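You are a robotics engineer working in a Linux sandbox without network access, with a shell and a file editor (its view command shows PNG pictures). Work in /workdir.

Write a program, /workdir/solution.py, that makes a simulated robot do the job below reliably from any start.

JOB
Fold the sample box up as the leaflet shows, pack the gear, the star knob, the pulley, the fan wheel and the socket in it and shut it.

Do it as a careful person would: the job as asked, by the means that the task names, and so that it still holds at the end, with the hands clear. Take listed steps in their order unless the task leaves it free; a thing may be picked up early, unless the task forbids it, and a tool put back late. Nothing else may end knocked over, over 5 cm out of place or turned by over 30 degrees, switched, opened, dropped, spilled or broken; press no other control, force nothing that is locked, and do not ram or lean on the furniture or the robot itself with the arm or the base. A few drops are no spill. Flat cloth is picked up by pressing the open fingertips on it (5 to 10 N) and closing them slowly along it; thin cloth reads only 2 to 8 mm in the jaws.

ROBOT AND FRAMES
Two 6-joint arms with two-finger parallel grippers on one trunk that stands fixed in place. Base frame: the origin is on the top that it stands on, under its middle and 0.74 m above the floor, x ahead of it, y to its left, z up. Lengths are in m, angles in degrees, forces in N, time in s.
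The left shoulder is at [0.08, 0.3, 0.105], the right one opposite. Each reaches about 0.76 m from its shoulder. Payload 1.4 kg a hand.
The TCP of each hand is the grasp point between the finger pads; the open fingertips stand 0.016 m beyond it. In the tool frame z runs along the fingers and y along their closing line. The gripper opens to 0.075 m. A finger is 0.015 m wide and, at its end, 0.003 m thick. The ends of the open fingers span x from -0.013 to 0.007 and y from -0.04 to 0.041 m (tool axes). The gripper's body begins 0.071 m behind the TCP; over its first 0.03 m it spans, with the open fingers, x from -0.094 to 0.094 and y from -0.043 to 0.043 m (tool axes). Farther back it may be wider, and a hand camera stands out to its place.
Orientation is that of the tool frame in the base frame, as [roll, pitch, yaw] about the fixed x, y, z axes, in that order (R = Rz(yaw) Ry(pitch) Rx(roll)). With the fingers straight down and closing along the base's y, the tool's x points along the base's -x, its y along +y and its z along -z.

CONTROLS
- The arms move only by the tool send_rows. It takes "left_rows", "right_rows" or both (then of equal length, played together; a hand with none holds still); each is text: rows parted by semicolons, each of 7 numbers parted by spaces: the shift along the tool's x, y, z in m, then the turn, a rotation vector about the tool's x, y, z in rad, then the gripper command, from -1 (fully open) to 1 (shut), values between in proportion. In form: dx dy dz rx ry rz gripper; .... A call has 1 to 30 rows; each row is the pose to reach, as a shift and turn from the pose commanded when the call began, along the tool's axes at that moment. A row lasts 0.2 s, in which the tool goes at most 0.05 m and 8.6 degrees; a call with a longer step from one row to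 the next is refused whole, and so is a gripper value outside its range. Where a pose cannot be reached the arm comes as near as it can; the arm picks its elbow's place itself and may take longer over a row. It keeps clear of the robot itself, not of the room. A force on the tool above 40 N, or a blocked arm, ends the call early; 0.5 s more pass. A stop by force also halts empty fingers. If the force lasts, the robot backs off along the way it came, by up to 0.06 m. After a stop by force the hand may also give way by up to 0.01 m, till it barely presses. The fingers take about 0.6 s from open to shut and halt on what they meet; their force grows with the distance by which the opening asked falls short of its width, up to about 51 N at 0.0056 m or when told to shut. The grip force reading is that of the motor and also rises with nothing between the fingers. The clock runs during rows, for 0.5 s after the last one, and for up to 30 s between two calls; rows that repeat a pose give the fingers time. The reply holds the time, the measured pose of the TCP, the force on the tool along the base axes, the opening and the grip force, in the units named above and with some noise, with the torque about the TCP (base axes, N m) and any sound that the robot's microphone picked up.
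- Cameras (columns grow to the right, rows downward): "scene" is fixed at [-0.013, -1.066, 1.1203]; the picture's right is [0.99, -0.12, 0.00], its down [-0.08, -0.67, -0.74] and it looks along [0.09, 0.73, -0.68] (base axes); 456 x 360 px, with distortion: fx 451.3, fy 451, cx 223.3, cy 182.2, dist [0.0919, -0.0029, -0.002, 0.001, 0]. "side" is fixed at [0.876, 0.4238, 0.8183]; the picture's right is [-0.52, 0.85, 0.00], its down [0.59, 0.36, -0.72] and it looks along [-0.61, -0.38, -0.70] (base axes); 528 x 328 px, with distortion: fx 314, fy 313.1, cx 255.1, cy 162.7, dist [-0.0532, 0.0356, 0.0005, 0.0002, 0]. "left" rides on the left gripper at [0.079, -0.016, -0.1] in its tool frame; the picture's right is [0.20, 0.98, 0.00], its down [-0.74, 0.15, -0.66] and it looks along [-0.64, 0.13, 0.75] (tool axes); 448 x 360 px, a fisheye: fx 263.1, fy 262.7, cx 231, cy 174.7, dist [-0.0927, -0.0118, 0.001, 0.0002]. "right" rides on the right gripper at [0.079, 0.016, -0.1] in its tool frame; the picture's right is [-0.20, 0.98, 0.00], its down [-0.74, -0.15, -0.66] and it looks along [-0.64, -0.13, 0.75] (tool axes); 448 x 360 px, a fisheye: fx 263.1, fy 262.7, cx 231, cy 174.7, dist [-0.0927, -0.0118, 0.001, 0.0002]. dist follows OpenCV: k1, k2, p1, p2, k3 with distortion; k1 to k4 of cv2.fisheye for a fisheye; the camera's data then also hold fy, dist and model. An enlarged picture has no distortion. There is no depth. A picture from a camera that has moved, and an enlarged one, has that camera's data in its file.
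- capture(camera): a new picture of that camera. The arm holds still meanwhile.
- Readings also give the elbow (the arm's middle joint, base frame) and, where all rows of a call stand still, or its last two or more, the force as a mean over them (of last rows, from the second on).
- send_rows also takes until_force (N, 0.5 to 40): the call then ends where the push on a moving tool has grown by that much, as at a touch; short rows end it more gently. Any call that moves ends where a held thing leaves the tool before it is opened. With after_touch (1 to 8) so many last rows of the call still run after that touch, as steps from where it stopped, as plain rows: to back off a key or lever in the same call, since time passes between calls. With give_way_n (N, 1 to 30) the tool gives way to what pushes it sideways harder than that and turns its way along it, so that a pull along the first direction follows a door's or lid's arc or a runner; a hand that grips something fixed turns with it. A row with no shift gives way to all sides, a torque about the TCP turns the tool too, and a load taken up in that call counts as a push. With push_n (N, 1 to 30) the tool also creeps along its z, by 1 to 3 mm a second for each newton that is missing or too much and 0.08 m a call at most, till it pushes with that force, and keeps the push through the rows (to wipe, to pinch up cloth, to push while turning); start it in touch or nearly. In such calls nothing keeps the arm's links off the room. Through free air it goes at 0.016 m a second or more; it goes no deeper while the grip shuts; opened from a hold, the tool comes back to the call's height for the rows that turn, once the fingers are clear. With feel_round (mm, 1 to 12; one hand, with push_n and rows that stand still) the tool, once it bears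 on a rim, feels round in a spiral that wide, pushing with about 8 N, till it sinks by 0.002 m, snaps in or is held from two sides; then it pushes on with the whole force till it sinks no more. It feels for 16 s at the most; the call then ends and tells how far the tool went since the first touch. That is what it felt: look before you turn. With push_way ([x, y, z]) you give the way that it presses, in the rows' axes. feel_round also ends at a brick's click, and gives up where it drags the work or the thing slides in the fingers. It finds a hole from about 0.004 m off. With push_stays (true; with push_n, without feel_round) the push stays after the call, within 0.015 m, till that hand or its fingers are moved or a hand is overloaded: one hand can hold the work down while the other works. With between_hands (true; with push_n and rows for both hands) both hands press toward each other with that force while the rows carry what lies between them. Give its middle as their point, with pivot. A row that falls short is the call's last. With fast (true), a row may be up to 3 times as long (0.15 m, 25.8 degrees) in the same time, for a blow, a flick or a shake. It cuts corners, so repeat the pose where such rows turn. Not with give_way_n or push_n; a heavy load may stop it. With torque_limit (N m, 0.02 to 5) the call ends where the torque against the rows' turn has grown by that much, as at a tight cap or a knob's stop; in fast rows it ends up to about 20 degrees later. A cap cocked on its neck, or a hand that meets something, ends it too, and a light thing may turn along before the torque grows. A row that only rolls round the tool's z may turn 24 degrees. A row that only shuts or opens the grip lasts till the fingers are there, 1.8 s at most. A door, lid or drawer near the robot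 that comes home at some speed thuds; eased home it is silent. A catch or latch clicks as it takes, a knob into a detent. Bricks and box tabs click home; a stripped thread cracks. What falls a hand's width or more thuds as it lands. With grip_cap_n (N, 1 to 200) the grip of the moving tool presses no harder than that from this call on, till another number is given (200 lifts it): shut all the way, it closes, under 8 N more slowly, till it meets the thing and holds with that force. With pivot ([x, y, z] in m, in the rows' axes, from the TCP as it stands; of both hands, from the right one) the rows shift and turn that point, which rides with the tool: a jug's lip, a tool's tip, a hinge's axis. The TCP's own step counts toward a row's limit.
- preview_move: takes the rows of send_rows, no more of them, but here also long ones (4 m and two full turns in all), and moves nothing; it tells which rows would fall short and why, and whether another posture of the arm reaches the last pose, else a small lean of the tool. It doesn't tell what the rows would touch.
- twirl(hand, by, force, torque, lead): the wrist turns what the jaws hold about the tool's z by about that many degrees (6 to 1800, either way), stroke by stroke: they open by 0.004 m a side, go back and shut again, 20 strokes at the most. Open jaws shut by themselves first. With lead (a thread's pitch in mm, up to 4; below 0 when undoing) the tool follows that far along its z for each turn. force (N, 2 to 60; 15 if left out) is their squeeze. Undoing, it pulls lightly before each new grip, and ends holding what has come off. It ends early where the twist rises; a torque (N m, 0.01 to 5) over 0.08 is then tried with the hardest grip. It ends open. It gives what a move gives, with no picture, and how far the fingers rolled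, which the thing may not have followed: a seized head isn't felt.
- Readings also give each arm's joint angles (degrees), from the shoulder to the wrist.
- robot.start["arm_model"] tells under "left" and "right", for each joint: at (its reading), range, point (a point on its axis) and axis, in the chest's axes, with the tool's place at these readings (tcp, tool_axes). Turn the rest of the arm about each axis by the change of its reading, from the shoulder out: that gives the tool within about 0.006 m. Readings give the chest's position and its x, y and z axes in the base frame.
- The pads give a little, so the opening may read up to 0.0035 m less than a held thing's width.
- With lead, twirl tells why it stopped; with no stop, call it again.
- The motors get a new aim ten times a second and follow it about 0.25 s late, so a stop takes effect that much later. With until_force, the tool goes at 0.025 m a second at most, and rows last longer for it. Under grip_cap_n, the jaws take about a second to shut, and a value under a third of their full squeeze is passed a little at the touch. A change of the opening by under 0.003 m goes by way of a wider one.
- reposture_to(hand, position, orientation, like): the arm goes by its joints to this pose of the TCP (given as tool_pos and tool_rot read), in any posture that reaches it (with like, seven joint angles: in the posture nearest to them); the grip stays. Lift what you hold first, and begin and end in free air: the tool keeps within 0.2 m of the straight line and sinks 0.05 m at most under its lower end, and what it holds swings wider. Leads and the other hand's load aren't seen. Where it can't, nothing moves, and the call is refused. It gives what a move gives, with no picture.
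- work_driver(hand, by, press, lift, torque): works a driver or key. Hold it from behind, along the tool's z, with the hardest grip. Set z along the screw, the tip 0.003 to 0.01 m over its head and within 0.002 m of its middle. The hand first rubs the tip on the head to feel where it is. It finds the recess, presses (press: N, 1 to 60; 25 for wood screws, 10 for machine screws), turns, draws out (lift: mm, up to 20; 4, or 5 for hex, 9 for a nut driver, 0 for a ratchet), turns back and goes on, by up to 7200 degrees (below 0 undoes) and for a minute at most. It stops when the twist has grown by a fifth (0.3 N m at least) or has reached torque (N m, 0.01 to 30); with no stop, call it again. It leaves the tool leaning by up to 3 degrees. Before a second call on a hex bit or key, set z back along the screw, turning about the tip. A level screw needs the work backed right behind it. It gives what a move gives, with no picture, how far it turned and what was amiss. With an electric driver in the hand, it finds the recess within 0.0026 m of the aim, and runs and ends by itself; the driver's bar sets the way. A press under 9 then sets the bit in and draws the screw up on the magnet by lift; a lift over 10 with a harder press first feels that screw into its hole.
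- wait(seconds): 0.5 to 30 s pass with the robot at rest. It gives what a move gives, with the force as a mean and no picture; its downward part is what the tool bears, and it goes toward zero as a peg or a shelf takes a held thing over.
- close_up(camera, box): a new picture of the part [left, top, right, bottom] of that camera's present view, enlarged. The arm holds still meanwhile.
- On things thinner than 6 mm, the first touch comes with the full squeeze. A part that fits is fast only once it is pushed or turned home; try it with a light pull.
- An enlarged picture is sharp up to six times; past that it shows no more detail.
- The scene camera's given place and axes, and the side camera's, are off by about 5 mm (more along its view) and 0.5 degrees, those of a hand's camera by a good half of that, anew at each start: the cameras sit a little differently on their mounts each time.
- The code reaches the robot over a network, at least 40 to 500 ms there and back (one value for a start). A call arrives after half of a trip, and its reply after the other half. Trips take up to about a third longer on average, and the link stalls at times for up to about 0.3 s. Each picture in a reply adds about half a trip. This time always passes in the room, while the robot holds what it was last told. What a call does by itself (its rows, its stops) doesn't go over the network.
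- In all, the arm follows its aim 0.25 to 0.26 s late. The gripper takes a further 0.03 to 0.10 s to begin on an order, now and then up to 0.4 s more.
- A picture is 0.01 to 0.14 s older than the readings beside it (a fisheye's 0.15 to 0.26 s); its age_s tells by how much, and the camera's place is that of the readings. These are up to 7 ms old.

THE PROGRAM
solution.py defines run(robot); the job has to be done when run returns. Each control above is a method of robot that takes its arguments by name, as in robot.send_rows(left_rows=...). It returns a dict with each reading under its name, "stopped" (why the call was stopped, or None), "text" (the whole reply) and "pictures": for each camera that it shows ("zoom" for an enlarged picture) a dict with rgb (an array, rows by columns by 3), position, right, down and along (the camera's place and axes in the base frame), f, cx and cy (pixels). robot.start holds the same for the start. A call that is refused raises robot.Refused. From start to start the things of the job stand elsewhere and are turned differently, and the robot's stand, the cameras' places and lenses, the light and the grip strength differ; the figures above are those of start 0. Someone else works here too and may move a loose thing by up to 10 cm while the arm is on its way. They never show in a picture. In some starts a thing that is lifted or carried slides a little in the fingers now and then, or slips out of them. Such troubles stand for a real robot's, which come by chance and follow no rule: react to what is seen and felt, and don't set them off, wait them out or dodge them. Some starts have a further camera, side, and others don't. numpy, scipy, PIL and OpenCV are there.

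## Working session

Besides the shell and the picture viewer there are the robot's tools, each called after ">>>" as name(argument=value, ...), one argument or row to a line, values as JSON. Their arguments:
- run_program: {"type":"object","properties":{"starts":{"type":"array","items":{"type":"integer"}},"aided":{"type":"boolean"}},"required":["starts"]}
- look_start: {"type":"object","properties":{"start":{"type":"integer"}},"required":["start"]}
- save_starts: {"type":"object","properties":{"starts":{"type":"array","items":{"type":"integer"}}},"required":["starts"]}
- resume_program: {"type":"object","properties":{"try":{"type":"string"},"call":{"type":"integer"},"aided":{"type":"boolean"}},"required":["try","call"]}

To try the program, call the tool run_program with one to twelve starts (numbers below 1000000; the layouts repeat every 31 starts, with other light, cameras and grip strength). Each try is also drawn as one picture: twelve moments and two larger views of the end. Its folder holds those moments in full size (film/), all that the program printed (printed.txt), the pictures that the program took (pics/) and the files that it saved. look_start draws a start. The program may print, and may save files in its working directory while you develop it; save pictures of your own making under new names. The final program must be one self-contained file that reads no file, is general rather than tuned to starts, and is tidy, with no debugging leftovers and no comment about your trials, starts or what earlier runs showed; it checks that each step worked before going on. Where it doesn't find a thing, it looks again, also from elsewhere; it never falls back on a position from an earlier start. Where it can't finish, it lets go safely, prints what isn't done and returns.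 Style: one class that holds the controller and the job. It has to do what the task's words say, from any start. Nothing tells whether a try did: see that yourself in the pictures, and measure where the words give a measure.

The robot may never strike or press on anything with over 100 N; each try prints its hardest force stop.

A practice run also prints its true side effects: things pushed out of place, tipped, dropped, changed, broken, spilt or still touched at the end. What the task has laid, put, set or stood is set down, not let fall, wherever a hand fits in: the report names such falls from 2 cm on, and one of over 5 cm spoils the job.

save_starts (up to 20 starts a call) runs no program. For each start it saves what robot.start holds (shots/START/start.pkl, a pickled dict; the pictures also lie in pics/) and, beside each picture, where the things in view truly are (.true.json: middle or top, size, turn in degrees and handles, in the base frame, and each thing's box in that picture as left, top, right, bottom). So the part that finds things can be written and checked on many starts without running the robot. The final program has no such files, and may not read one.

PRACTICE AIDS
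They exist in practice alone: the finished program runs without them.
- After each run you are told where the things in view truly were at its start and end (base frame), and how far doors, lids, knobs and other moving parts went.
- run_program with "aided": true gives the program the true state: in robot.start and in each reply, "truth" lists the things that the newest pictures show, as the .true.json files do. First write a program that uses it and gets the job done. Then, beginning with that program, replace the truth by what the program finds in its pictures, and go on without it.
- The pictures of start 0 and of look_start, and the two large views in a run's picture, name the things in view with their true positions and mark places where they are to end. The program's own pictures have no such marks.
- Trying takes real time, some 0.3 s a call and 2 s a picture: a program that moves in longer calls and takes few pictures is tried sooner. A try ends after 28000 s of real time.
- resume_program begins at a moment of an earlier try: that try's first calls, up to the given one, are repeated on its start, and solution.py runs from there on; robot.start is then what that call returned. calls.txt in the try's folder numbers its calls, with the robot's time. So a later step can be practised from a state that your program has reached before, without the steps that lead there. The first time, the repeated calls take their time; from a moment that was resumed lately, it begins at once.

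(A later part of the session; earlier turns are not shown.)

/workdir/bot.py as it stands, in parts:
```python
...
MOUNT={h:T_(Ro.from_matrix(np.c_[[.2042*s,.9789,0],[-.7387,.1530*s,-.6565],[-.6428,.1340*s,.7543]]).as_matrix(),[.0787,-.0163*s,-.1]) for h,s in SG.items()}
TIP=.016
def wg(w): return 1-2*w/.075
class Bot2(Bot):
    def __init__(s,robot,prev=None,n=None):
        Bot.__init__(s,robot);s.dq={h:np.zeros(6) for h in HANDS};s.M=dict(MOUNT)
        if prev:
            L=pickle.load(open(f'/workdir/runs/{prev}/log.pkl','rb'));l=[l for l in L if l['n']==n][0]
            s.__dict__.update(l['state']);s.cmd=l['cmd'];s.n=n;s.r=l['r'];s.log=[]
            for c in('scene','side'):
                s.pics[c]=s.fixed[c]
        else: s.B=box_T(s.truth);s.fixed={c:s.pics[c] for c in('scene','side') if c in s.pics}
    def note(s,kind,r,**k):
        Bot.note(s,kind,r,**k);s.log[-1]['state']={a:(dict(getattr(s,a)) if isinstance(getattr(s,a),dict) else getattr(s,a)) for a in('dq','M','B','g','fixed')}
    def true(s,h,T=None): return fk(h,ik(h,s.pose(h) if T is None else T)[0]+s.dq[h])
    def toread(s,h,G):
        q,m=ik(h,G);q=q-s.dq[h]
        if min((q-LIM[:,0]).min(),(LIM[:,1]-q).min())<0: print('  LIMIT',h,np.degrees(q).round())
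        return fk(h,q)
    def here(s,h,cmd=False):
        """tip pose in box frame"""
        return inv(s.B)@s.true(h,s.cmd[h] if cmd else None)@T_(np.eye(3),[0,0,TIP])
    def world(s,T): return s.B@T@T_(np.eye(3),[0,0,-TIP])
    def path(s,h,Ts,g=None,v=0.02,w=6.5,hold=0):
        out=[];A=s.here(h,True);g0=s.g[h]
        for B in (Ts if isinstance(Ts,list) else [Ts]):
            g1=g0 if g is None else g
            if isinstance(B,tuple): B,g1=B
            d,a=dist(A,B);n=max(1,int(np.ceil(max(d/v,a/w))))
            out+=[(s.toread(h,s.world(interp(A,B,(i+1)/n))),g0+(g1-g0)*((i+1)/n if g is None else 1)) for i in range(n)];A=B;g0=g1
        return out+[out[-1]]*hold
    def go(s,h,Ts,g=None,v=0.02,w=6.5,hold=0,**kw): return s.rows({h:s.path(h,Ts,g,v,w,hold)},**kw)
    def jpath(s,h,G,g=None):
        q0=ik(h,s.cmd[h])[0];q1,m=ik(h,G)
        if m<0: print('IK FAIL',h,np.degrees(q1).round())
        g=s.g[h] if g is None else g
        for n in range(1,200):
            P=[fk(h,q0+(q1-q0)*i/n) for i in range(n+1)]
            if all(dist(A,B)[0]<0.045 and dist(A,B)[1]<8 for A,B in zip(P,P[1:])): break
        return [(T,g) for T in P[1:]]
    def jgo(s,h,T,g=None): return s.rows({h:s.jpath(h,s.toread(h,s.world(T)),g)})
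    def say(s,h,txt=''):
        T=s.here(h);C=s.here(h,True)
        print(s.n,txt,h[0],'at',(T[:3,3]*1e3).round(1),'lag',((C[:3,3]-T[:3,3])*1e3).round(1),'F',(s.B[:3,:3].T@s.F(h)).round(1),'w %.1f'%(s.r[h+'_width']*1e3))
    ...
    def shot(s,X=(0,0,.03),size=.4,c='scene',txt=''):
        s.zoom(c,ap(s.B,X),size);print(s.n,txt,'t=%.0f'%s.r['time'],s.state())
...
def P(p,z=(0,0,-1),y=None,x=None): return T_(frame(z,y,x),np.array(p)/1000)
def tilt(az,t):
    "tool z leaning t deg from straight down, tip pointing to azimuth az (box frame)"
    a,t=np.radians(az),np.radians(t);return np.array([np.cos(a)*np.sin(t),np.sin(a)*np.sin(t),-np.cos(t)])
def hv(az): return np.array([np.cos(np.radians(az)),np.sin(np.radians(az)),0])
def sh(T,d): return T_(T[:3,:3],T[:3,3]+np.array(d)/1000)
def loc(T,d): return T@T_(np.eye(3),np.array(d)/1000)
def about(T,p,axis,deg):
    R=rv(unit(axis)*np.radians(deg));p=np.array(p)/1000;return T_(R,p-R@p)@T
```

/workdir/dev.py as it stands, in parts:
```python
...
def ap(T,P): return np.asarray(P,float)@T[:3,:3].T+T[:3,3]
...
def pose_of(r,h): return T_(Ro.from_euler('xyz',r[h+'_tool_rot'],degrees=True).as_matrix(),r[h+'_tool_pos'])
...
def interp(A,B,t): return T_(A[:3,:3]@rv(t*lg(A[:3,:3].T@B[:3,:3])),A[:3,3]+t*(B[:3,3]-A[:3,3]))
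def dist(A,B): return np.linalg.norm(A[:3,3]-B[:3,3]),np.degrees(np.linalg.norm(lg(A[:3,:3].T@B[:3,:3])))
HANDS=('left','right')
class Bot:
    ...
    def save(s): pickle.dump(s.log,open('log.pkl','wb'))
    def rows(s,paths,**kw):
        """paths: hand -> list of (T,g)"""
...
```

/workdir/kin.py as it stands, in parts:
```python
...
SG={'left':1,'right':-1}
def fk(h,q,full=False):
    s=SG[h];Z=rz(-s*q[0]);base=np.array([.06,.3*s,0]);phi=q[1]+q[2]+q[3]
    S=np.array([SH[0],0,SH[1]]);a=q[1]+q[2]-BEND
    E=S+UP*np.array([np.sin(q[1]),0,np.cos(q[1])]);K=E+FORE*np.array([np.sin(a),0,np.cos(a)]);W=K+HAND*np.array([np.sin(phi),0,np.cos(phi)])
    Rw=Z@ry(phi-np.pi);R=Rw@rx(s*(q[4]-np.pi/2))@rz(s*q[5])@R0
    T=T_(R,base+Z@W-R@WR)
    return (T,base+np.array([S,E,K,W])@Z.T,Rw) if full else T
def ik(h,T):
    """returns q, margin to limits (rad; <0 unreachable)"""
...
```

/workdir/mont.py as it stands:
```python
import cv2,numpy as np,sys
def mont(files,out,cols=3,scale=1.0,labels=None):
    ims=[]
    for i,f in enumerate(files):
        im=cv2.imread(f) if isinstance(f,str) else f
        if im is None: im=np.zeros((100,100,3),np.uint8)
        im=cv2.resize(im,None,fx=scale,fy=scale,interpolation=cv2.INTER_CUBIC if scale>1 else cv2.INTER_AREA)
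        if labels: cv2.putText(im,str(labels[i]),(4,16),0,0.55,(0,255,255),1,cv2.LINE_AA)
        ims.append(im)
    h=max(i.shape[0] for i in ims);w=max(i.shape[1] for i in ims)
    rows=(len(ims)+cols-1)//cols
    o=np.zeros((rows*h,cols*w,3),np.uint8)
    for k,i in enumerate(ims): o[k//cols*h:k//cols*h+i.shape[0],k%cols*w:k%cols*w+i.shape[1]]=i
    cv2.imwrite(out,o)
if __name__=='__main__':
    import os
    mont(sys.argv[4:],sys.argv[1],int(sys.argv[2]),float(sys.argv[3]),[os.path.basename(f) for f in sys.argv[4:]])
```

View /workdir/v/a.png

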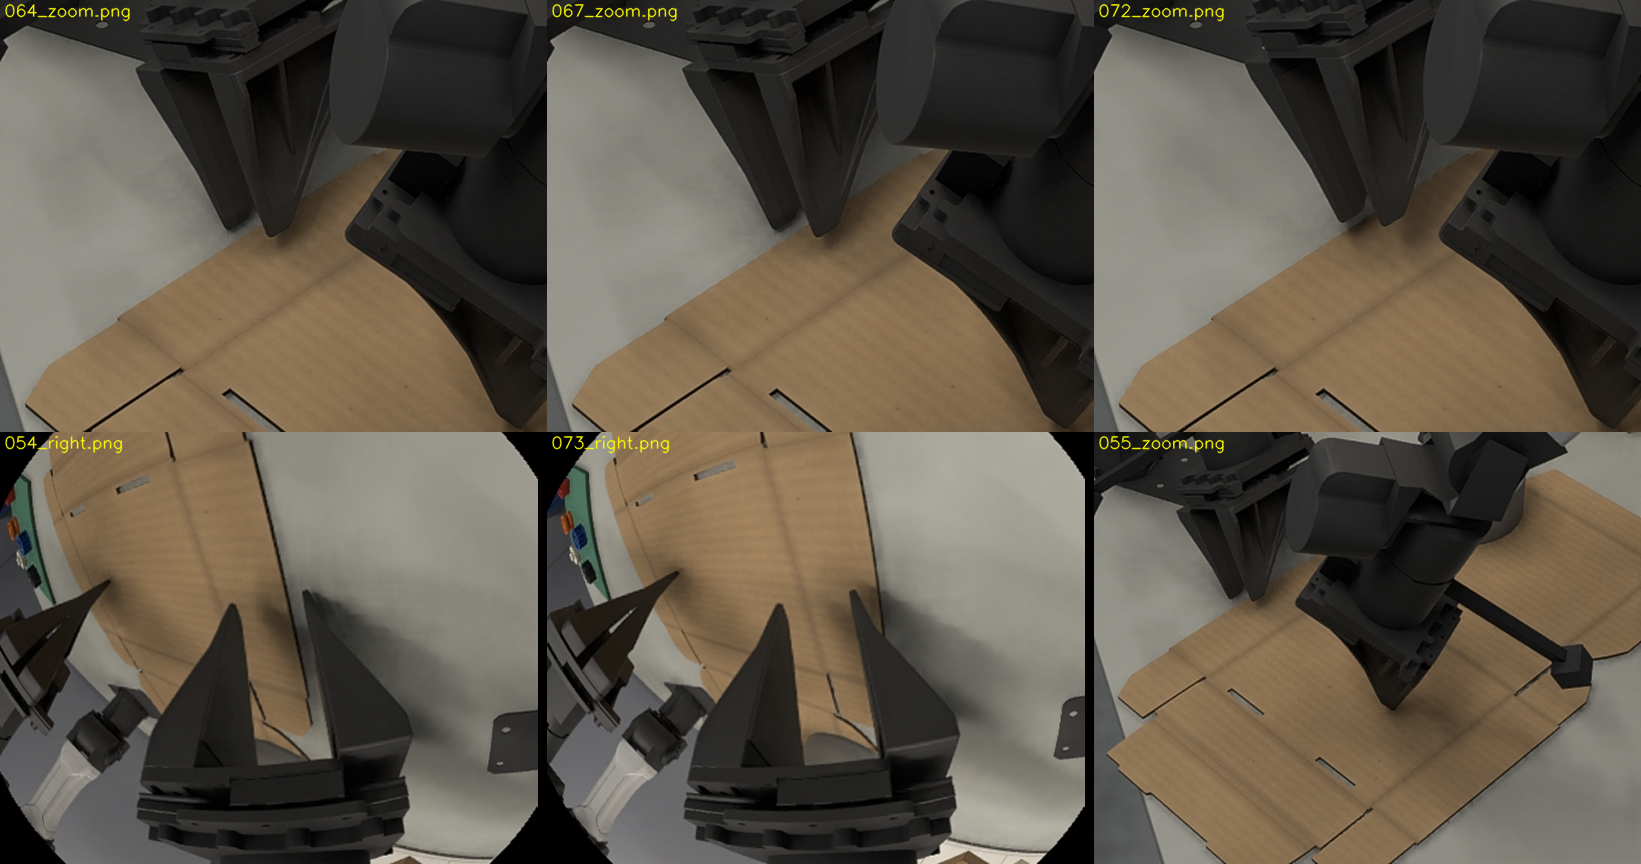

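```bash
cd /workdir; cat >> kin.py <<'E'
def jac(h,q,pt=(0,0,0)):
    T,Pts,Rw=fk(h,q,True);s=SG[h];p=ap(T,pt);lat=Rw[:,1]
    A=np.array([[0,0,-s],lat,lat,lat,s*Rw[:,0],-s*T[:3,2]]);O=np.array([[.06,.3*s,0],Pts[0],Pts[1],Pts[2],Pts[3],Pts[3]])
    return np.r_[np.cross(A,p-O).T,A.T]
E
cat > t4.py <<'E'
from kin import *
X=[];Y=[]
for run in('007_start1','008_start1'):
  L=pickle.load(open(f'runs/{run}/log.pkl','rb'))
  for l in L:
    if l['kind']!='rows' or l['n']<26: continue
    for h in HANDS:
        q=ik(h,pose_of(l['r'],h))[0];qc=ik(h,l['cmd'][h])[0]
        tau=-jac(h,q).T@np.r_[l['r'][h+'_ft_force'],l['r'][h+'_moment']]
        X.append(qc-q);Y.append(tau)
        if h=='right' and l['n']>42: print(l['n'],np.degrees(qc-q).round(2),tau.round(2))
X=np.array(X);Y=np.array(Y)
for j in range(6): print(j,np.polyfit(X[:,j],Y[:,j],1),np.corrcoef(X[:,j],Y[:,j])[0,1])
E
python3 t4.py
```

```text
43 [-0.03  0.36  0.2  -0.76  0.09 -0.21] [ 0.15  1.39  2.24  0.18 -0.32  0.04]
44 [ 0.16  0.16  0.12 -0.88  0.22 -0.17] [ 0.04  0.5   0.22 -0.58 -0.05 -0.12]
45 [ 0.36  0.32  0.2  -1.62  0.4  -0.02] [ 0.11  0.64  0.29 -0.76 -0.18 -0.14]
46 [ 0.07  0.31  0.27 -2.28  0.08 -0.4 ] [-0.12  1.4   1.48 -0.77 -0.1  -0.13]
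47 [-0.28  0.63  0.18 -2.78 -0.43 -0.74] [ 0.03  2.16  2.25 -1.05 -0.36 -0.16]
48 [-0.1   0.63  0.32 -3.43 -0.31 -0.71] [-0.61  3.01  3.16 -1.38  0.01 -0.26]
49 [-0.2   0.69  0.52 -4.19 -0.39 -0.88] [-0.23  3.09  3.25 -1.38 -0.29 -0.25]
50 [-0.18  0.63  0.65 -4.56 -0.42 -0.94] [-0.4   3.77  3.57 -2.05 -0.29 -0.27]
52 [-0.05  0.42  0.21 -3.81 -0.27 -0.87] [-0.66  2.11  2.36 -0.83  0.18 -0.15]
53 [ 0.11  0.45  0.03 -3.47 -0.12 -0.78] [ 0.02  0.8   0.24 -1.05 -0.11 -0.16]
55 [-0.05  0.03 -0.2  -0.61 -0.19 -0.52] [ 0.04 -0.22 -0.32 -0.08 -0.01 -0.01]
56 [-0.17  0.26 -0.23  0.09 -0.24 -0.42] [-0.21 -0.28 -0.32  0.    0.23 -0.06]
57 [-0.13  0.24 -0.23  0.2  -0.22 -0.39] [-0.   -0.29 -0.78 -0.42  0.04 -0.1 ]
0 [44.9114  0.0109] 0.352189508533268
1 [437.7298  -0.8629] 0.9032085279387847
2 [245.3835   0.5596] 0.9340801240504711
3 [14.5228  0.0349] 0.6779497874096982
4 [20.9383  0.0604] 0.48792007700782186
5 [11.0685 -0.0282] 0.6666993571303169
```

```bash
cd /workdir
python3 - <<'E'
s=open('bot.py').read()
a=s.index("    def path(s,h,Ts");b=s.index("    def jpath(s,h,G")
s=s[:a]+'''    def path(s,h,Ts,g=None,v=0.02,w=6.5,hold=0):
        """waypoints: T or (T,g) or (T,g,F); F = force the tip should exert (box frame)"""
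        out=[];A,F0=s.aim.get(h) or (s.here(h,True),np.zeros(3));g0=s.g[h]
        for B in (Ts if isinstance(Ts,list) else [Ts]):
            g1=g0 if g is None else g;F1=np.zeros(3)
            if isinstance(B,tuple):
                if len(B)>2: F1=np.array(B[2],float)
                if B[1] is not None: g1=B[1]
                B=B[0]
            d,a=dist(A,B);n=max(1,int(np.ceil(max(d/v,a/w,np.linalg.norm(F1-F0)/2.5))))
            for i in range(n):
                t=(i+1)/n;out.append((s.toread(h,s.world(interp(A,B,t)),F0+(F1-F0)*t),g0+(g1-g0)*(t if g is None else 1)))
            A=B;g0=g1;F0=F1
        s.aim[h]=(A,F0)
        return out+[out[-1]]*hold
    def go(s,h,Ts,g=None,v=0.02,w=6.5,hold=0,**kw):
        r=s.rows({h:s.path(h,Ts,g,v,w,hold)},**kw)
        if r['stopped']: s.aim[h]=None
        return r
'''+s[b:]
s=s.replace('''    def toread(s,h,G):
        q,m=ik(h,G);q=q-s.dq[h]
''','''    def toread(s,h,G,F=(0,0,0)):
        q,m=ik(h,G);q=q-s.dq[h]+jac(h,q,(0,0,TIP))[:3].T@(s.B[:3,:3]@F)/KQ
''').replace("TIP=.016","TIP=.016;KQ=np.array([100,270,270,20,20,15.])")
s=s.replace("s.M=dict(MOUNT)","s.M=dict(MOUNT);s.aim={}").replace("('dq','M','B','g','fixed')","('dq','M','B','g','fixed','aim')")
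s=s.replace("def jgo(s,h,T,g=None): return","def jgo(s,h,T,g=None): s.aim[h]=(T,np.zeros(3));return")
s=s.replace("T=s.here(h);C=s.here(h,True)","T=s.here(h);C=s.aim[h][0] if s.aim.get(h) else s.here(h,True)")
open('bot.py','w').write(s)
E
cat > solution.py <<'E'
import sys;sys.path.insert(0,'/workdir')
from bot import *
def run(robot):
    b=Bot2(robot,'007_start1',43)
    try:
        L,R='left','right'
        G=P((-140,0,0),tilt(0,30),x=hv(-90));s=np.sign(G[0,1])
        G=loc(G,(0,s*15,0))
        b.go(R,sh(G,(0,0,3)),hold=1)
        for x in (0,4,6,8):
            b.go(R,sh(G,(x,0,-.2)),hold=1);b.say(R,'x%d'%x)
        for f in (1.5,3):
            b.go(R,(sh(G,(8,0,-.2)),None,(f,0,0)),hold=1);b.say(R,'f%d'%f)
        b.cap(R)
        for z in (2,4,7,10,14):
            b.go(R,(sh(G,(8+z*z/90,0,z)),None,(3,0,1)),hold=1);b.say(R,'z%d'%z)
            if z in(4,14): b.shot((-.13,0,0),.15)
        b.cap(R)
    finally: b.save()
E
```

```text
(no output)
```

>>> resume_program(
  try="007_start1",
  call=43,
  aided=true,
)

```text
start 1: the program ran to its end; ended at 83 s after 16 calls; force stops 0; side effects: sample box is still touched; picture: runs/009_start1/film.png
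truly, at the start (base frame, m): sample box middle [0.224, 0.011, 0.002], turned 70.0 degrees; gear middle [0.411, 0.369, 0.017], turned -142.0 degrees; sample box inside top [0.223, 0.011, 0.003], turned 70.0 degrees; star knob middle [0.348, 0.32, 0.017], turned -142.0 degrees; pulley middle [0.459, 0.308, 0.017], turned -142.0 degrees; fan wheel middle [0.396, 0.258, 0.017], turned -142.0 degrees; socket middle [0.507, 0.246, 0.017], turned -142.0 degrees; sample board middle [0.424, 0.288, 0.004], turned -142.0 degrees; sample box left front ear middle [0.283, -0.126, 0.002], turned to -0.0 degrees (shut 90.0, open 0.0); sample box right front ear middle [0.357, 0.079, 0.002], turned to -0.0 degrees (shut 90.0, open 0.0); sample box right side middle [0.261, 0.114, 0.002], turned to 0.0 degrees (shut 90.0, open 0.0); sample box inner wall middle [0.366, -0.04, 0.002], turned to 0.0 degrees (shut 90.0, open 0.0); sample box wall top middle [0.342, -0.032, 0.002], turned to -0.0 degrees (shut 90.0, open 0.0); sample box right back ear middle [0.169, 0.147, 0.002], turned to 0.0 degrees (shut 90.0, open 0.0); sample box front wall middle [0.318, -0.023, 0.002], turned to -0.0 degrees (shut 90.0, open 0.0); sample box left side middle [0.187, -0.092, 0.002], turned to 0.0 degrees (shut 90.0, open 0.0)
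truly, at the end (base frame, m): sample box middle [0.224, 0.01, 0.002], turned 70.0 degrees; gear middle [0.411, 0.369, 0.017], turned -142.0 degrees; sample box inside top [0.223, 0.011, 0.003], turned 70.0 degrees; star knob middle [0.348, 0.32, 0.017], turned -142.0 degrees; pulley middle [0.459, 0.308, 0.017], turned -142.0 degrees; fan wheel middle [0.396, 0.258, 0.017], turned -142.0 degrees; socket middle [0.507, 0.246, 0.017], turned -142.0 degrees; sample box left side middle [0.187, -0.092, 0.002], turned to 0.0 degrees (shut 90.0, open 0.0); sample box right side middle [0.262, 0.113, 0.002], turned to 0.1 degrees (shut 90.0, open 0.0); sample box left back ear middle [0.095, -0.058, 0.002], turned to 0.0 degrees (shut 90.0, open 0.0); sample box back wall middle [0.131, 0.044, 0.002], turned to 0.1 degrees (shut 90.0, open 0.0); sample box front wall middle [0.318, -0.024, 0.002], turned to 0.0 degrees (shut 90.0, open 0.0); sample box left front ear middle [0.283, -0.127, 0.002], turned to -0.0 degrees (shut 90.0, open 0.0); sample box right back ear middle [0.169, 0.146, 0.002], turned to 0.1 degrees (shut 90.0, open 0.0); sample box right front ear middle [0.357, 0.078, 0.002], turned to 0.0 degrees (shut 90.0, open 0.0); sample box wall top middle [0.342, -0.032, 0.002], turned to -0.0 degrees (shut 90.0, open 0.0)
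truly, parts that move: sample box left front ear turns from 90 (shut) to 0 (open) degrees: -0 at the start, -0 to -0 on the way, -0 at the end; sample box right front ear turns from 90 (shut) to 0 (open) degrees: -0 at the start, -0 to -0 on the way, 0 at the end; sample box right side turns from 90 (shut) to 0 (open) degrees: 0 at the start, 0 to 0.1 on the way, 0.1 at the end; sample box inner wall turns from 90 (shut) to 0 (open) degrees: 0 at the start, 0 to 0 on the way, 0 at the end; sample box wall top turns from 90 (shut) to 0 (open) degrees: -0 at the start, -0 to -0 on the way, -0 at the end; sample box right back ear turns from 90 (shut) to 0 (open) degrees: 0 at the start, 0 to 0.1 on the way, 0.1 at the end; sample box front wall turns from 90 (shut) to 0 (open) degrees: -0 at the start, -0 to -0 on the way, 0 at the end; sample box left side turns from 90 (shut) to 0 (open) degrees: 0 at the start, 0 to 0 on the way, 0 at the end
45 x0 r at [-127.7   -0.3    7.3] lag [0.7 0.3 0. ] F [0.4 0.  2.5] w 29.8
46 x4 r at [-128.1    0.8    5.3] lag [ 5.1 -0.8  2. ] F [-6.6  0.7  7. ] w 30.2
47 x6 r at [-128.3    0.1    4.5] lag [ 7.3 -0.1  2.8] F [-9.3  2.3 11.2] w 30.2
48 x8 r at [-128.4    0.1    4.3] lag [ 9.4 -0.1  3. ] F [-12.4   2.   17.1] w 30.2
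49 f1 r at [-128.     0.7    4.9] lag [ 9.  -0.7  2.4] F [-8.1  1.9 12.6] w 30.3
50 f3 r at [-127.8    0.3    4.7] lag [ 8.8 -0.3  2.6] F [-10.4   4.9  12.8] w 30.5
52 z2 r at [-111.3   -0.3   15.4] lag [-7.6  0.3 -5.9] F [-1.6  2.1  0.1] w 29.8
53 z4 r at [-108.7    0.5   18.6] lag [-10.1  -0.5  -7.1] F [ 0.7  0.8 -0.4] w 29.8
54  t=78 box [-2.  2.  2.] yaw 70 tilt 0 bw=0 fw=0 lbe=0 lfe=0 ls=0 rbe=0 rfe=0 rs=0 wt=0
55 z7 r at [-107.1    0.3   22. ] lag [-11.4  -0.3  -7.5] F [-0.8  1.5 -0.9] w 29.8
56 z10 r at [-107.4    0.8   25.2] lag [-10.5  -0.8  -7.7] F [-1.2  0.  -1.9] w 29.8
57 z14 r at [-105.8    1.7   29.1] lag [-11.1  -1.7  -7.6] F [ 0.5 -0.5 -2.1] w 29.8
58  t=82 box [-2.  2.  2.] yaw 70 tilt 0 bw=0 fw=0 lbe=0 lfe=0 ls=0 rbe=0 rfe=0 rs=0 wt=0
```

```bash
cd /workdir; cat > solution.py <<'E'
import sys;sys.path.insert(0,'/workdir')
from bot import *
def run(robot):
    b=Bot2(robot,'007_start1',43)
    try:
        L,R='left','right'
        G=P((-140,0,0),tilt(0,30),x=hv(-90));s=np.sign(G[0,1])
        G=loc(G,(0,s*15,0))
        for z in (4,3,2,1.3):
            b.go(R,[sh(G,(0,0,8)),sh(G,(-3,0,z))],hold=1);b.say(R,'z%.1f'%z)
            b.go(R,sh(G,(4,0,z)),v=.003,hold=1);b.say(R,'  x4')
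            b.go(R,sh(G,(8,0,z)),v=.003,hold=1);b.say(R,'  x8')
            b.go(R,sh(G,(12,0,z)),v=.003,hold=1);b.say(R,'  x12')
        b.cap(R)
        for z in (2,4,7,10,14):
            b.go(R,(sh(G,(8+z*z/90,0,z)),None,(3,0,1)),hold=1);b.say(R,'z%d'%z)
            if z in(4,14): b.shot((-.13,0,0),.15)
        b.cap(R)
    finally: b.save()
E
```

```text
(no output)
```

>>> resume_program(
  try="007_start1",
  call=43,
  aided=true,
)

```text
start 1: the program ran to its end; ended at 97 s after 25 calls; force stops 0; side effects: sample box is still touched; picture: runs/010_start1/film.png
truly, at the start (base frame, m): sample box middle [0.224, 0.011, 0.002], turned 70.0 degrees; gear middle [0.411, 0.369, 0.017], turned -142.0 degrees; sample box inside top [0.223, 0.011, 0.003], turned 70.0 degrees; star knob middle [0.348, 0.32, 0.017], turned -142.0 degrees; pulley middle [0.459, 0.308, 0.017], turned -142.0 degrees; fan wheel middle [0.396, 0.258, 0.017], turned -142.0 degrees; socket middle [0.507, 0.246, 0.017], turned -142.0 degrees; sample board middle [0.424, 0.288, 0.004], turned -142.0 degrees; sample box left front ear middle [0.283, -0.126, 0.002], turned to -0.0 degrees (shut 90.0, open 0.0); sample box right front ear middle [0.357, 0.079, 0.002], turned to -0.0 degrees (shut 90.0, open 0.0); sample box right side middle [0.261, 0.114, 0.002], turned to 0.0 degrees (shut 90.0, open 0.0); sample box inner wall middle [0.366, -0.04, 0.002], turned to 0.0 degrees (shut 90.0, open 0.0); sample box wall top middle [0.342, -0.032, 0.002], turned to -0.0 degrees (shut 90.0, open 0.0); sample box right back ear middle [0.169, 0.147, 0.002], turned to 0.0 degrees (shut 90.0, open 0.0); sample box front wall middle [0.318, -0.023, 0.002], turned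 to -0.0 degrees (shut 90.0, open 0.0); sample box left side middle [0.187, -0.092, 0.002], turned to 0.0 degrees (shut 90.0, open 0.0)
truly, at the end (base frame, m): sample box middle [0.225, 0.01, 0.002], turned 70.0 degrees; gear middle [0.411, 0.369, 0.017], turned -142.0 degrees; sample box inside top [0.223, 0.011, 0.003], turned 70.0 degrees; star knob middle [0.348, 0.32, 0.017], turned -142.0 degrees; pulley middle [0.459, 0.308, 0.017], turned -142.0 degrees; fan wheel middle [0.396, 0.258, 0.017], turned -142.0 degrees; socket middle [0.507, 0.246, 0.017], turned -142.0 degrees; sample box left side middle [0.187, -0.092, 0.002], turned to 0.0 degrees (shut 90.0, open 0.0); sample box right side middle [0.262, 0.113, 0.002], turned to 0.1 degrees (shut 90.0, open 0.0); sample box back wall middle [0.131, 0.044, 0.002], turned to 0.1 degrees (shut 90.0, open 0.0); sample box left back ear middle [0.095, -0.059, 0.002], turned to 0.1 degrees (shut 90.0, open 0.0); sample box front wall middle [0.318, -0.024, 0.002], turned to 0.0 degrees (shut 90.0, open 0.0); sample box left front ear middle [0.283, -0.127, 0.002], turned to 0.0 degrees (shut 90.0, open 0.0); sample box right back ear middle [0.169, 0.146, 0.002], turned to 0.1 degrees (shut 90.0, open 0.0); sample box right front ear middle [0.357, 0.078, 0.002], turned to 0.0 degrees (shut 90.0, open 0.0); sample box wall top middle [0.342, -0.033, 0.002], turned to -0.0 degrees (shut 90.0, open 0.0)
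truly, parts that move: sample box left front ear turns from 90 (shut) to 0 (open) degrees: -0 at the start, -0 to -0 on the way, 0 at the end; sample box right front ear turns from 90 (shut) to 0 (open) degrees: -0 at the start, -0 to -0 on the way, 0 at the end; sample box right side turns from 90 (shut) to 0 (open) degrees: 0 at the start, 0 to 0.1 on the way, 0.1 at the end; sample box inner wall turns from 90 (shut) to 0 (open) degrees: 0 at the start, 0 to 0 on the way, 0 at the end; sample box wall top turns from 90 (shut) to 0 (open) degrees: -0 at the start, -0 to -0 on the way, -0 at the end; sample box right back ear turns from 90 (shut) to 0 (open) degrees: 0 at the start, 0 to 0.1 on the way, 0.1 at the end; sample box front wall turns from 90 (shut) to 0 (open) degrees: -0 at the start, -0 to -0 on the way, 0 at the end; sample box left side turns from 90 (shut) to 0 (open) degrees: 0 at the start, 0 to 0 on the way, 0 at the end
44 z4.0 r at [-130.4    0.3   11.7] lag [ 0.3 -0.3 -0.2] F [ 1.8 -0.7  0.2] w 29.8
45   x4 r at [-124.4    0.7   10.8] lag [ 1.4 -0.7  0.7] F [-1.5 -1.6 -0.7] w 29.8
46   x8 r at [-120.1    0.6   11.2] lag [ 1.1 -0.6  0.3] F [ 1.9 -1.9  1.5] w 29.8
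47   x12 r at [-115.7    0.9   10.7] lag [ 0.7 -0.9  0.8] F [-1.9  0.3 -0.6] w 29.8
48 z3.0 r at [-130.4    0.4   10.2] lag [ 0.4 -0.4  0.3] F [ 2.4 -0.6 -0.2] w 29.8
49   x4 r at [-124.3    0.9    9.4] lag [ 1.3 -0.9  1.1] F [-2.2  0.  -0.8] w 29.8
50   x8 r at [-120.2    0.3    9.5] lag [ 1.2 -0.3  1. ] F [-1.6  0.6 -0.6] w 29.8
51   x12 r at [-118.2    0.3    8.9] lag [ 3.2 -0.3  1.6] F [-4.5  0.7  3.6] w 30.3
52 z2.0 r at [-130.2    0.4    9.7] lag [ 0.2 -0.4 -0.2] F [1.2 0.4 0. ] w 30.0
53   x4 r at [-124.4   -0.1    8.4] lag [1.4 0.1 1.1] F [-2.9  0.7 -1.3] w 30.0
54   x8 r at [-120.3    0.7    8.9] lag [ 1.3 -0.7  0.6] F [-2.1 -0.2 -0.8] w 30.0
55   x12 r at [-119.1   -1.     7.4] lag [4.1 1.  2.1] F [-4.   0.8  1.9] w 30.0
56 z1.3 r at [-131.3    0.3    8.3] lag [ 1.3 -0.3  0.5] F [ 1.1 -1.6  1.6] w 30.0
57   x4 r at [-123.9    0.1    8. ] lag [ 0.9 -0.1  0.8] F [-1.9  0.9 -1.6] w 30.0
58   x8 r at [-120.9    0.3    7. ] lag [ 1.9 -0.3  1.8] F [-5.   0.9  3. ] w 30.1
59   x12 r at [-121.4   -0.3    5.7] lag [6.4 0.3 3.1] F [-6.3  1.8  7.1] w 30.1
61 z2 r at [-111.4    0.2   15. ] lag [-7.6 -0.2 -5.5] F [1.1 0.4 0.3] w 30.2
62 z4 r at [-109.1    0.    18.5] lag [-9.7 -0.  -7. ] F [1.8 0.3 0.3] w 30.2
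63  t=93 box [-1.  1.  2.] yaw 70 tilt 0 bw=0 fw=0 lbe=0 lfe=0 ls=0 rbe=0 rfe=0 rs=0 wt=0
64 z7 r at [-108.1    0.4   21.4] lag [-10.4  -0.4  -6.9] F [-1.5 -0.1 -1.5] w 30.2
65 z10 r at [-107.5    0.4   24.2] lag [-10.4  -0.4  -6.7] F [-0.1 -0.7 -1.4] w 30.2
66 z14 r at [-105.6   -0.1   28.9] lag [-11.2   0.1  -7.4] F [ 0.1  0.4 -1.4] w 30.2
67  t=96 box [-1.  1.  2.] yaw 70 tilt 0 bw=0 fw=0 lbe=0 lfe=0 ls=0 rbe=0 rfe=0 rs=0 wt=0
```

```bash
cd /workdir; cat > solution.py <<'E'
import sys;sys.path.insert(0,'/workdir')
from bot import *
def run(robot):
    b=Bot2(robot,'007_start1',23)
    try:
        L,R='left','right'
        w=62;ax=-76   # inner finger pad x
        G=P((ax-w/2,0,2),tilt(0,2),x=hv(-90));print(np.degrees(ik(R,b.world(G))[0]))
        b.jgo(R,sh(G,(0,0,60)),wg(w/1000));b.go(R,sh(G,(0,0,8)),hold=1)
        for z in (3,1.5,0):
            b.go(R,sh(G,(0,0,z)),hold=1);b.say(R,'z%.1f'%z)
        F=(0,0,-10)
        b.go(R,(G,None,F),hold=1);b.say(R,'press');b.cap(R)
        for w2 in (58,54):
            b.go(R,(sh(G,((w-w2)/2*0,0,0)),wg(w2/1000),F),hold=2);b.say(R,'w%d'%w2);print(b.r['right_grasp_force'])
        b.cap(R)
        for a in (4,8,14,20,30):
            b.go(R,(about(G,(ax-4,0,3),(0,1,0),a),wg((54-a*a/500)/1000),F),hold=1,w=3);b.say(R,'a%d'%a);print(b.r['right_grasp_force'])
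            if a in(8,30): b.shot((-.11,0,0.02),.2)
        b.cap(R)
    finally: b.save()
E
```

```text
(no output)
```

>>> resume_program(
  try="007_start1",
  call=23,
  aided=true,
)

```text
start 1: the program ran to its end; ended at 63 s after 18 calls; force stops 0; side effects: sample box is still touched; picture: runs/011_start1/film.png
truly, at the start (base frame, m): sample box middle [0.224, 0.011, 0.002], turned 70.0 degrees; gear middle [0.411, 0.369, 0.017], turned -142.0 degrees; sample box inside top [0.223, 0.011, 0.003], turned 70.0 degrees; star knob middle [0.348, 0.32, 0.017], turned -142.0 degrees; pulley middle [0.459, 0.308, 0.017], turned -142.0 degrees; fan wheel middle [0.396, 0.258, 0.017], turned -142.0 degrees; socket middle [0.507, 0.246, 0.017], turned -142.0 degrees; sample board middle [0.424, 0.288, 0.004], turned -142.0 degrees; sample box left front ear middle [0.283, -0.126, 0.002], turned to -0.0 degrees (shut 90.0, open 0.0); sample box right front ear middle [0.357, 0.079, 0.002], turned to -0.0 degrees (shut 90.0, open 0.0); sample box right side middle [0.261, 0.114, 0.002], turned to 0.0 degrees (shut 90.0, open 0.0); sample box inner wall middle [0.366, -0.04, 0.002], turned to 0.0 degrees (shut 90.0, open 0.0); sample box wall top middle [0.342, -0.032, 0.002], turned to -0.0 degrees (shut 90.0, open 0.0); sample box right back ear middle [0.169, 0.147, 0.002], turned to 0.0 degrees (shut 90.0, open 0.0); sample box front wall middle [0.318, -0.023, 0.002], turned to -0.0 degrees (shut 90.0, open 0.0); sample box left side middle [0.187, -0.092, 0.002], turned to 0.0 degrees (shut 90.0, open 0.0)
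truly, at the end (base frame, m): sample box middle [0.224, 0.009, 0.002], turned 70.0 degrees; gear middle [0.411, 0.369, 0.017], turned -142.0 degrees; sample box inside top [0.222, 0.01, 0.003], turned 70.0 degrees; star knob middle [0.348, 0.32, 0.017], turned -142.0 degrees; pulley middle [0.459, 0.308, 0.017], turned -142.0 degrees; fan wheel middle [0.396, 0.258, 0.017], turned -142.0 degrees; socket middle [0.507, 0.246, 0.017], turned -142.0 degrees; sample box left side middle [0.187, -0.093, 0.002], turned to 0.4 degrees (shut 90.0, open 0.0); sample box left back ear middle [0.094, -0.059, 0.002], turned to 0.0 degrees (shut 90.0, open 0.0); sample box left front ear middle [0.282, -0.128, 0.002], turned to 0.0 degrees (shut 90.0, open 0.0); sample board middle [0.424, 0.288, 0.004], turned -142.0 degrees; sample box back wall middle [0.131, 0.043, 0.002], turned to 0.1 degrees (shut 90.0, open 0.0); sample box front wall middle [0.317, -0.024, 0.002], turned to 0.0 degrees (shut 90.0, open 0.0); sample box wall top middle [0.342, -0.033, 0.002], turned to -0.0 degrees (shut 90.0, open 0.0); sample box inner wall middle [0.365, -0.042, 0.002], turned to -0.0 degrees (shut 90.0, open 0.0); sample box left lid wing middle [0.006, -0.017, 0.002], turned to 0.0 degrees (shut 90.0, open 0.0)
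truly, parts that move: sample box left front ear turns from 90 (shut) to 0 (open) degrees: -0 at the start, -0 to -0 on the way, 0 at the end; sample box right front ear turns from 90 (shut) to 0 (open) degrees: -0 at the start, -0 to -0 on the way, -0 at the end; sample box right side turns from 90 (shut) to 0 (open) degrees: 0 at the start, 0 to 0 on the way, 0 at the end; sample box inner wall turns from 90 (shut) to 0 (open) degrees: 0 at the start, 0 to 0 on the way, -0 at the end; sample box wall top turns from 90 (shut) to 0 (open) degrees: -0 at the start, -0 to -0 on the way, -0 at the end; sample box right back ear turns from 90 (shut) to 0 (open) degrees: 0 at the start, 0 to 0 on the way, 0 at the end; sample box front wall turns from 90 (shut) to 0 (open) degrees: -0 at the start, -0 to -0 on the way, 0 at the end; sample box left side turns from 90 (shut) to 0 (open) degrees: 0 at the start, 0 to 5.1 on the way, 0.4 at the end
[ 68.5708  -2.9233 132.7189  48.2051  89.9458 -91.5533]
26 z3.0 r at [-107.1    0.9    5.7] lag [ 0.1 -0.9 -0.7] F [0.  0.8 0.8] w 62.0
27 z1.5 r at [-107.5    1.2    4. ] lag [ 0.5 -1.2 -0.5] F [-0.1 -0.3  1.4] w 62.0
28 z0.0 r at [-107.2    0.7    2.5] lag [ 0.2 -0.7 -0.5] F [0.5 0.6 0.3] w 62.0
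29 press r at [-109.2    1.9    0.2] lag [ 2.2 -1.9  1.8] F [-0.7  1.3  9.3] w 61.7
31 w58 r at [-108.     2.3    0.1] lag [ 1.  -2.3  1.9] F [-1.   0.5  8.3] w 58.0
0.0
32 w54 r at [-107.6    2.3    0.1] lag [ 0.6 -2.3  1.9] F [-1.4  0.6  8.6] w 54.6
4.5
34 a4 r at [-107.4    2.1    2.2] lag [ 0.4 -2.1  1.7] F [-2.5  0.2  5.3] w 54.7
3.7
35 a8 r at [-107.3    1.7    4.4] lag [ 0.4 -1.7  1.4] F [-2.9  1.4  6.6] w 53.6
0.1
36  t=57 box [-2.  2.  2.] yaw 70 tilt 0 bw=0 fw=0 iw=0 lbe=0 lfe=0 llw=0 ls=0 wt=0
37 a14 r at [-106.5    2.3    7.3] lag [ 0.  -2.3  1.3] F [-2.6  1.1  9. ] w 53.8
0.1
38 a20 r at [-106.1    1.5   10.9] lag [ 0.4 -1.5  0.4] F [-2.2  3.4  9.3] w 53.7
0.0
39 a30 r at [-104.3    2.    15.5] lag [ 0.4 -2.   0.1] F [-2.2  2.2  9.1] w 52.7
0.1
40  t=62 box [-3.  1.  2.] yaw 70 tilt 0 bw=0 fw=0 iw=0 lbe=0 lfe=0 llw=0 ls=0 wt=0
```

```bash
cd /workdir; cat > solution.py <<'E'
import sys;sys.path.insert(0,'/workdir')
from bot import *
def run(robot):
    b=Bot2(robot,'007_start1',23)
    try:
        L,R='left','right'
        w=66;ax=-72   # inner finger pad x
        G=P((ax-w/2,0,2),tilt(0,2),x=hv(-90))
        b.jgo(R,sh(G,(0,0,60)),wg(w/1000));b.go(R,sh(G,(0,0,8)),hold=1)
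        F=(0,0,-14)
        b.go(R,[G,(G,None,F)],v=.005,hold=1);b.say(R,'press')
        b.go(R,(G,1,F),hold=6,g=1,grip_cap_n=8);b.say(R,'sq');print(b.r['right_grasp_force'])
        b.cap(R)
        for a in (4,8,14,20,30):
            b.go(R,(about(G,(ax-3,0,3),(0,1,0),a),1,F),hold=1,w=3);b.say(R,'a%d'%a);print(b.r['right_grasp_force'])
            if a in(8,30): b.shot((-.11,0,0.02),.2)
            if b.r['right_width']<.04: break
        b.cap(R)
    finally: b.save()
E
```

```text
(no output)
```

>>> resume_program(
  try="007_start1",
  call=23,
  aided=true,
)

```text
start 1: the program ran to its end; ended at 62 s after 11 calls; force stops 0; side effects: none; picture: runs/012_start1/film.png
truly, at the start (base frame, m): sample box middle [0.224, 0.011, 0.002], turned 70.0 degrees; gear middle [0.411, 0.369, 0.017], turned -142.0 degrees; sample box inside top [0.223, 0.011, 0.003], turned 70.0 degrees; star knob middle [0.348, 0.32, 0.017], turned -142.0 degrees; pulley middle [0.459, 0.308, 0.017], turned -142.0 degrees; fan wheel middle [0.396, 0.258, 0.017], turned -142.0 degrees; socket middle [0.507, 0.246, 0.017], turned -142.0 degrees; sample board middle [0.424, 0.288, 0.004], turned -142.0 degrees; sample box left front ear middle [0.283, -0.126, 0.002], turned to -0.0 degrees (shut 90.0, open 0.0); sample box right front ear middle [0.357, 0.079, 0.002], turned to -0.0 degrees (shut 90.0, open 0.0); sample box right side middle [0.261, 0.114, 0.002], turned to 0.0 degrees (shut 90.0, open 0.0); sample box inner wall middle [0.366, -0.04, 0.002], turned to 0.0 degrees (shut 90.0, open 0.0); sample box wall top middle [0.342, -0.032, 0.002], turned to -0.0 degrees (shut 90.0, open 0.0); sample box right back ear middle [0.169, 0.147,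 0.002], turned to 0.0 degrees (shut 90.0, open 0.0); sample box front wall middle [0.318, -0.023, 0.002], turned to -0.0 degrees (shut 90.0, open 0.0); sample box left side middle [0.187, -0.092, 0.002], turned to 0.0 degrees (shut 90.0, open 0.0)
truly, at the end (base frame, m): sample box middle [0.222, 0.003, 0.002], turned 70.0 degrees; gear middle [0.411, 0.369, 0.017], turned -142.0 degrees; sample box inside top [0.22, 0.003, 0.003], turned 70.0 degrees; star knob middle [0.348, 0.32, 0.017], turned -142.0 degrees; pulley middle [0.459, 0.308, 0.017], turned -142.0 degrees; fan wheel middle [0.396, 0.258, 0.017], turned -142.0 degrees; socket middle [0.507, 0.246, 0.017], turned -142.0 degrees; sample box left side middle [0.184, -0.1, 0.002], turned to 0.0 degrees (shut 90.0, open 0.0); sample box left back ear middle [0.091, -0.065, 0.002], turned to 0.1 degrees (shut 90.0, open 0.0); sample box left front ear middle [0.279, -0.135, 0.002], turned to 0.0 degrees (shut 90.0, open 0.0); sample box back wall middle [0.129, 0.037, 0.002], turned to 0.0 degrees (shut 90.0, open 0.0); sample box front wall middle [0.315, -0.032, 0.002], turned to 0.0 degrees (shut 90.0, open 0.0); sample board middle [0.424, 0.288, 0.004], turned -142.0 degrees; sample box wall top middle [0.339, -0.041, 0.002], turned to -0.0 degrees (shut 90.0, open 0.0); sample box inner wall middle [0.363, -0.05, 0.002], turned to -0.0 degrees (shut 90.0, open 0.0); sample box right side middle [0.26, 0.105, 0.002], turned to 0.0 degrees (shut 90.0, open 0.0)
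truly, parts that move: sample box left front ear turns from 90 (shut) to 0 (open) degrees: -0 at the start, -0 to -0 on the way, 0 at the end; sample box right front ear turns from 90 (shut) to 0 (open) degrees: -0 at the start, -0 to -0 on the way, -0 at the end; sample box right side turns from 90 (shut) to 0 (open) degrees: 0 at the start, 0 to 0 on the way, 0 at the end; sample box inner wall turns from 90 (shut) to 0 (open) degrees: 0 at the start, 0 to 0 on the way, -0 at the end; sample box wall top turns from 90 (shut) to 0 (open) degrees: -0 at the start, -0 to -0 on the way, -0 at the end; sample box right back ear turns from 90 (shut) to 0 (open) degrees: 0 at the start, 0 to 0 on the way, 0 at the end; sample box front wall turns from 90 (shut) to 0 (open) degrees: -0 at the start, -0 to -0 on the way, 0 at the end; sample box left side turns from 90 (shut) to 0 (open) degrees: 0 at the start, 0 to 10.7 on the way, 0 at the end
26 press r at [-107.8    2.5   -0.4] lag [ 2.8 -2.5  2.4] F [-0.9  0.  14.6] w 65.7
27 sq r at [-105.7    2.2   -0.4] lag [ 0.7 -2.2  2.4] F [-2.2  0.6 11.4] w 58.3
10.0
29 a4 r at [-105.5    1.7    1.6] lag [ 0.5 -1.7  2.5] F [-3.8  2.2 12.5] w 58.4
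8.5
30 a8 r at [-105.     1.7    4.1] lag [ 0.1 -1.7  2.1] F [-3.7  1.2 12. ] w 57.9
7.2
31  t=58 box [-2.  2.  2.] yaw 70 tilt 0 bw=0 fw=0 iw=0 lbe=0 lfe=0 llw=0 ls=11 wt=0
32 a14 r at [-100.6    2.1    5.9] lag [-3.7 -2.1  3.4] F [-2.3  0.8 10.5] w 43.4
0.0
33 a20 r at [-95.    2.4   6.2] lag [-8.6 -2.4  6.1] F [2.4 0.2 2. ] w 21.7
0.1
```

```bash
cd /workdir; python3 - <<'E'
from mont import *
import glob
f=sorted(glob.glob('runs/012_start1/pics/*.png'));print(f)
a=cv2.imread([x for x in f if 'zoom' in x][0]);b=cv2.imread([x for x in f if 'right' in x][0])
mont([cv2.resize(a[80:280,100:350],None,fx=3,fy=3,interpolation=2),cv2.resize(b[60:260,100:350],None,fx=3,fy=3,interpolation=2)],'v/a.png',2,1)
E
```

```text
['runs/012_start1/pics/038_right.png', 'runs/012_start1/pics/041_zoom.png', 'runs/012_start1/pics/045_right.png']
```

View /workdir/v/a.png

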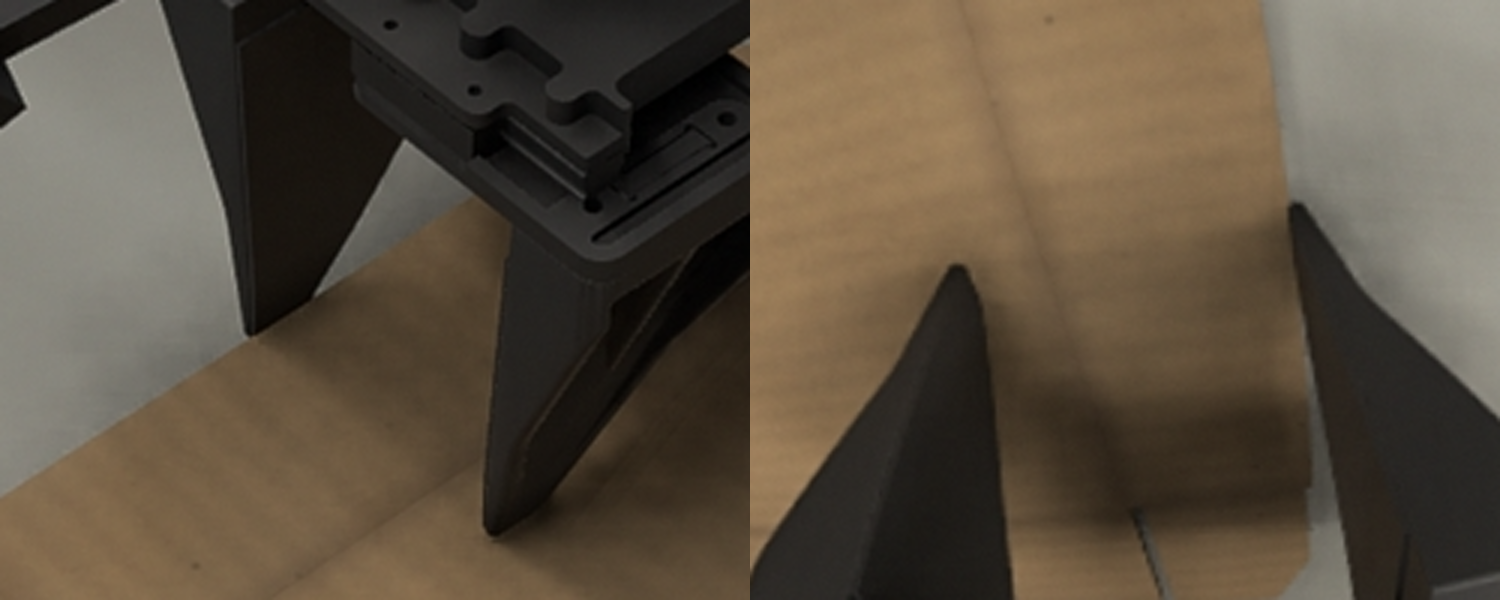

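```bash
cd /workdir; cat > solution.py <<'E'
import sys;sys.path.insert(0,'/workdir')
from bot import *
def run(robot):
    b=Bot2(robot,'007_start1',23)
    try:
        L,R='left','right'
        w=75;ax=-62   # inner finger pad x
        G=P((ax-w/2,0,2),tilt(0,2),x=hv(-90))
        b.jgo(R,sh(G,(0,0,60)),wg(w/1000));b.go(R,sh(G,(0,0,8)),hold=1)
        F=(0,0,-20)
        b.go(R,[G,(G,None,F)],v=.005,hold=1);b.say(R,'press')
        b.go(R,(G,1,F),hold=4,g=1,grip_cap_n=14);b.say(R,'sq');print(b.r['right_grasp_force'])
        for a in (4,8,14,20,26,32):
            b.go(R,(about(G,(ax-3,0,3),(0,1,0),a),1,F),hold=0,w=3);b.say(R,'a%d'%a);print(b.r['right_grasp_force'])
            if a in(8,20,32): b.shot((-.11,0,0.02),.2)
            if b.r['right_width']<.04: break
        b.cap(R)
        b.go(R,(b.aim[R][0],-1,F),g=-1,hold=3);b.shot((-.11,0,0.02),.2)
    finally: b.save()
E
```

```text
(no output)
```

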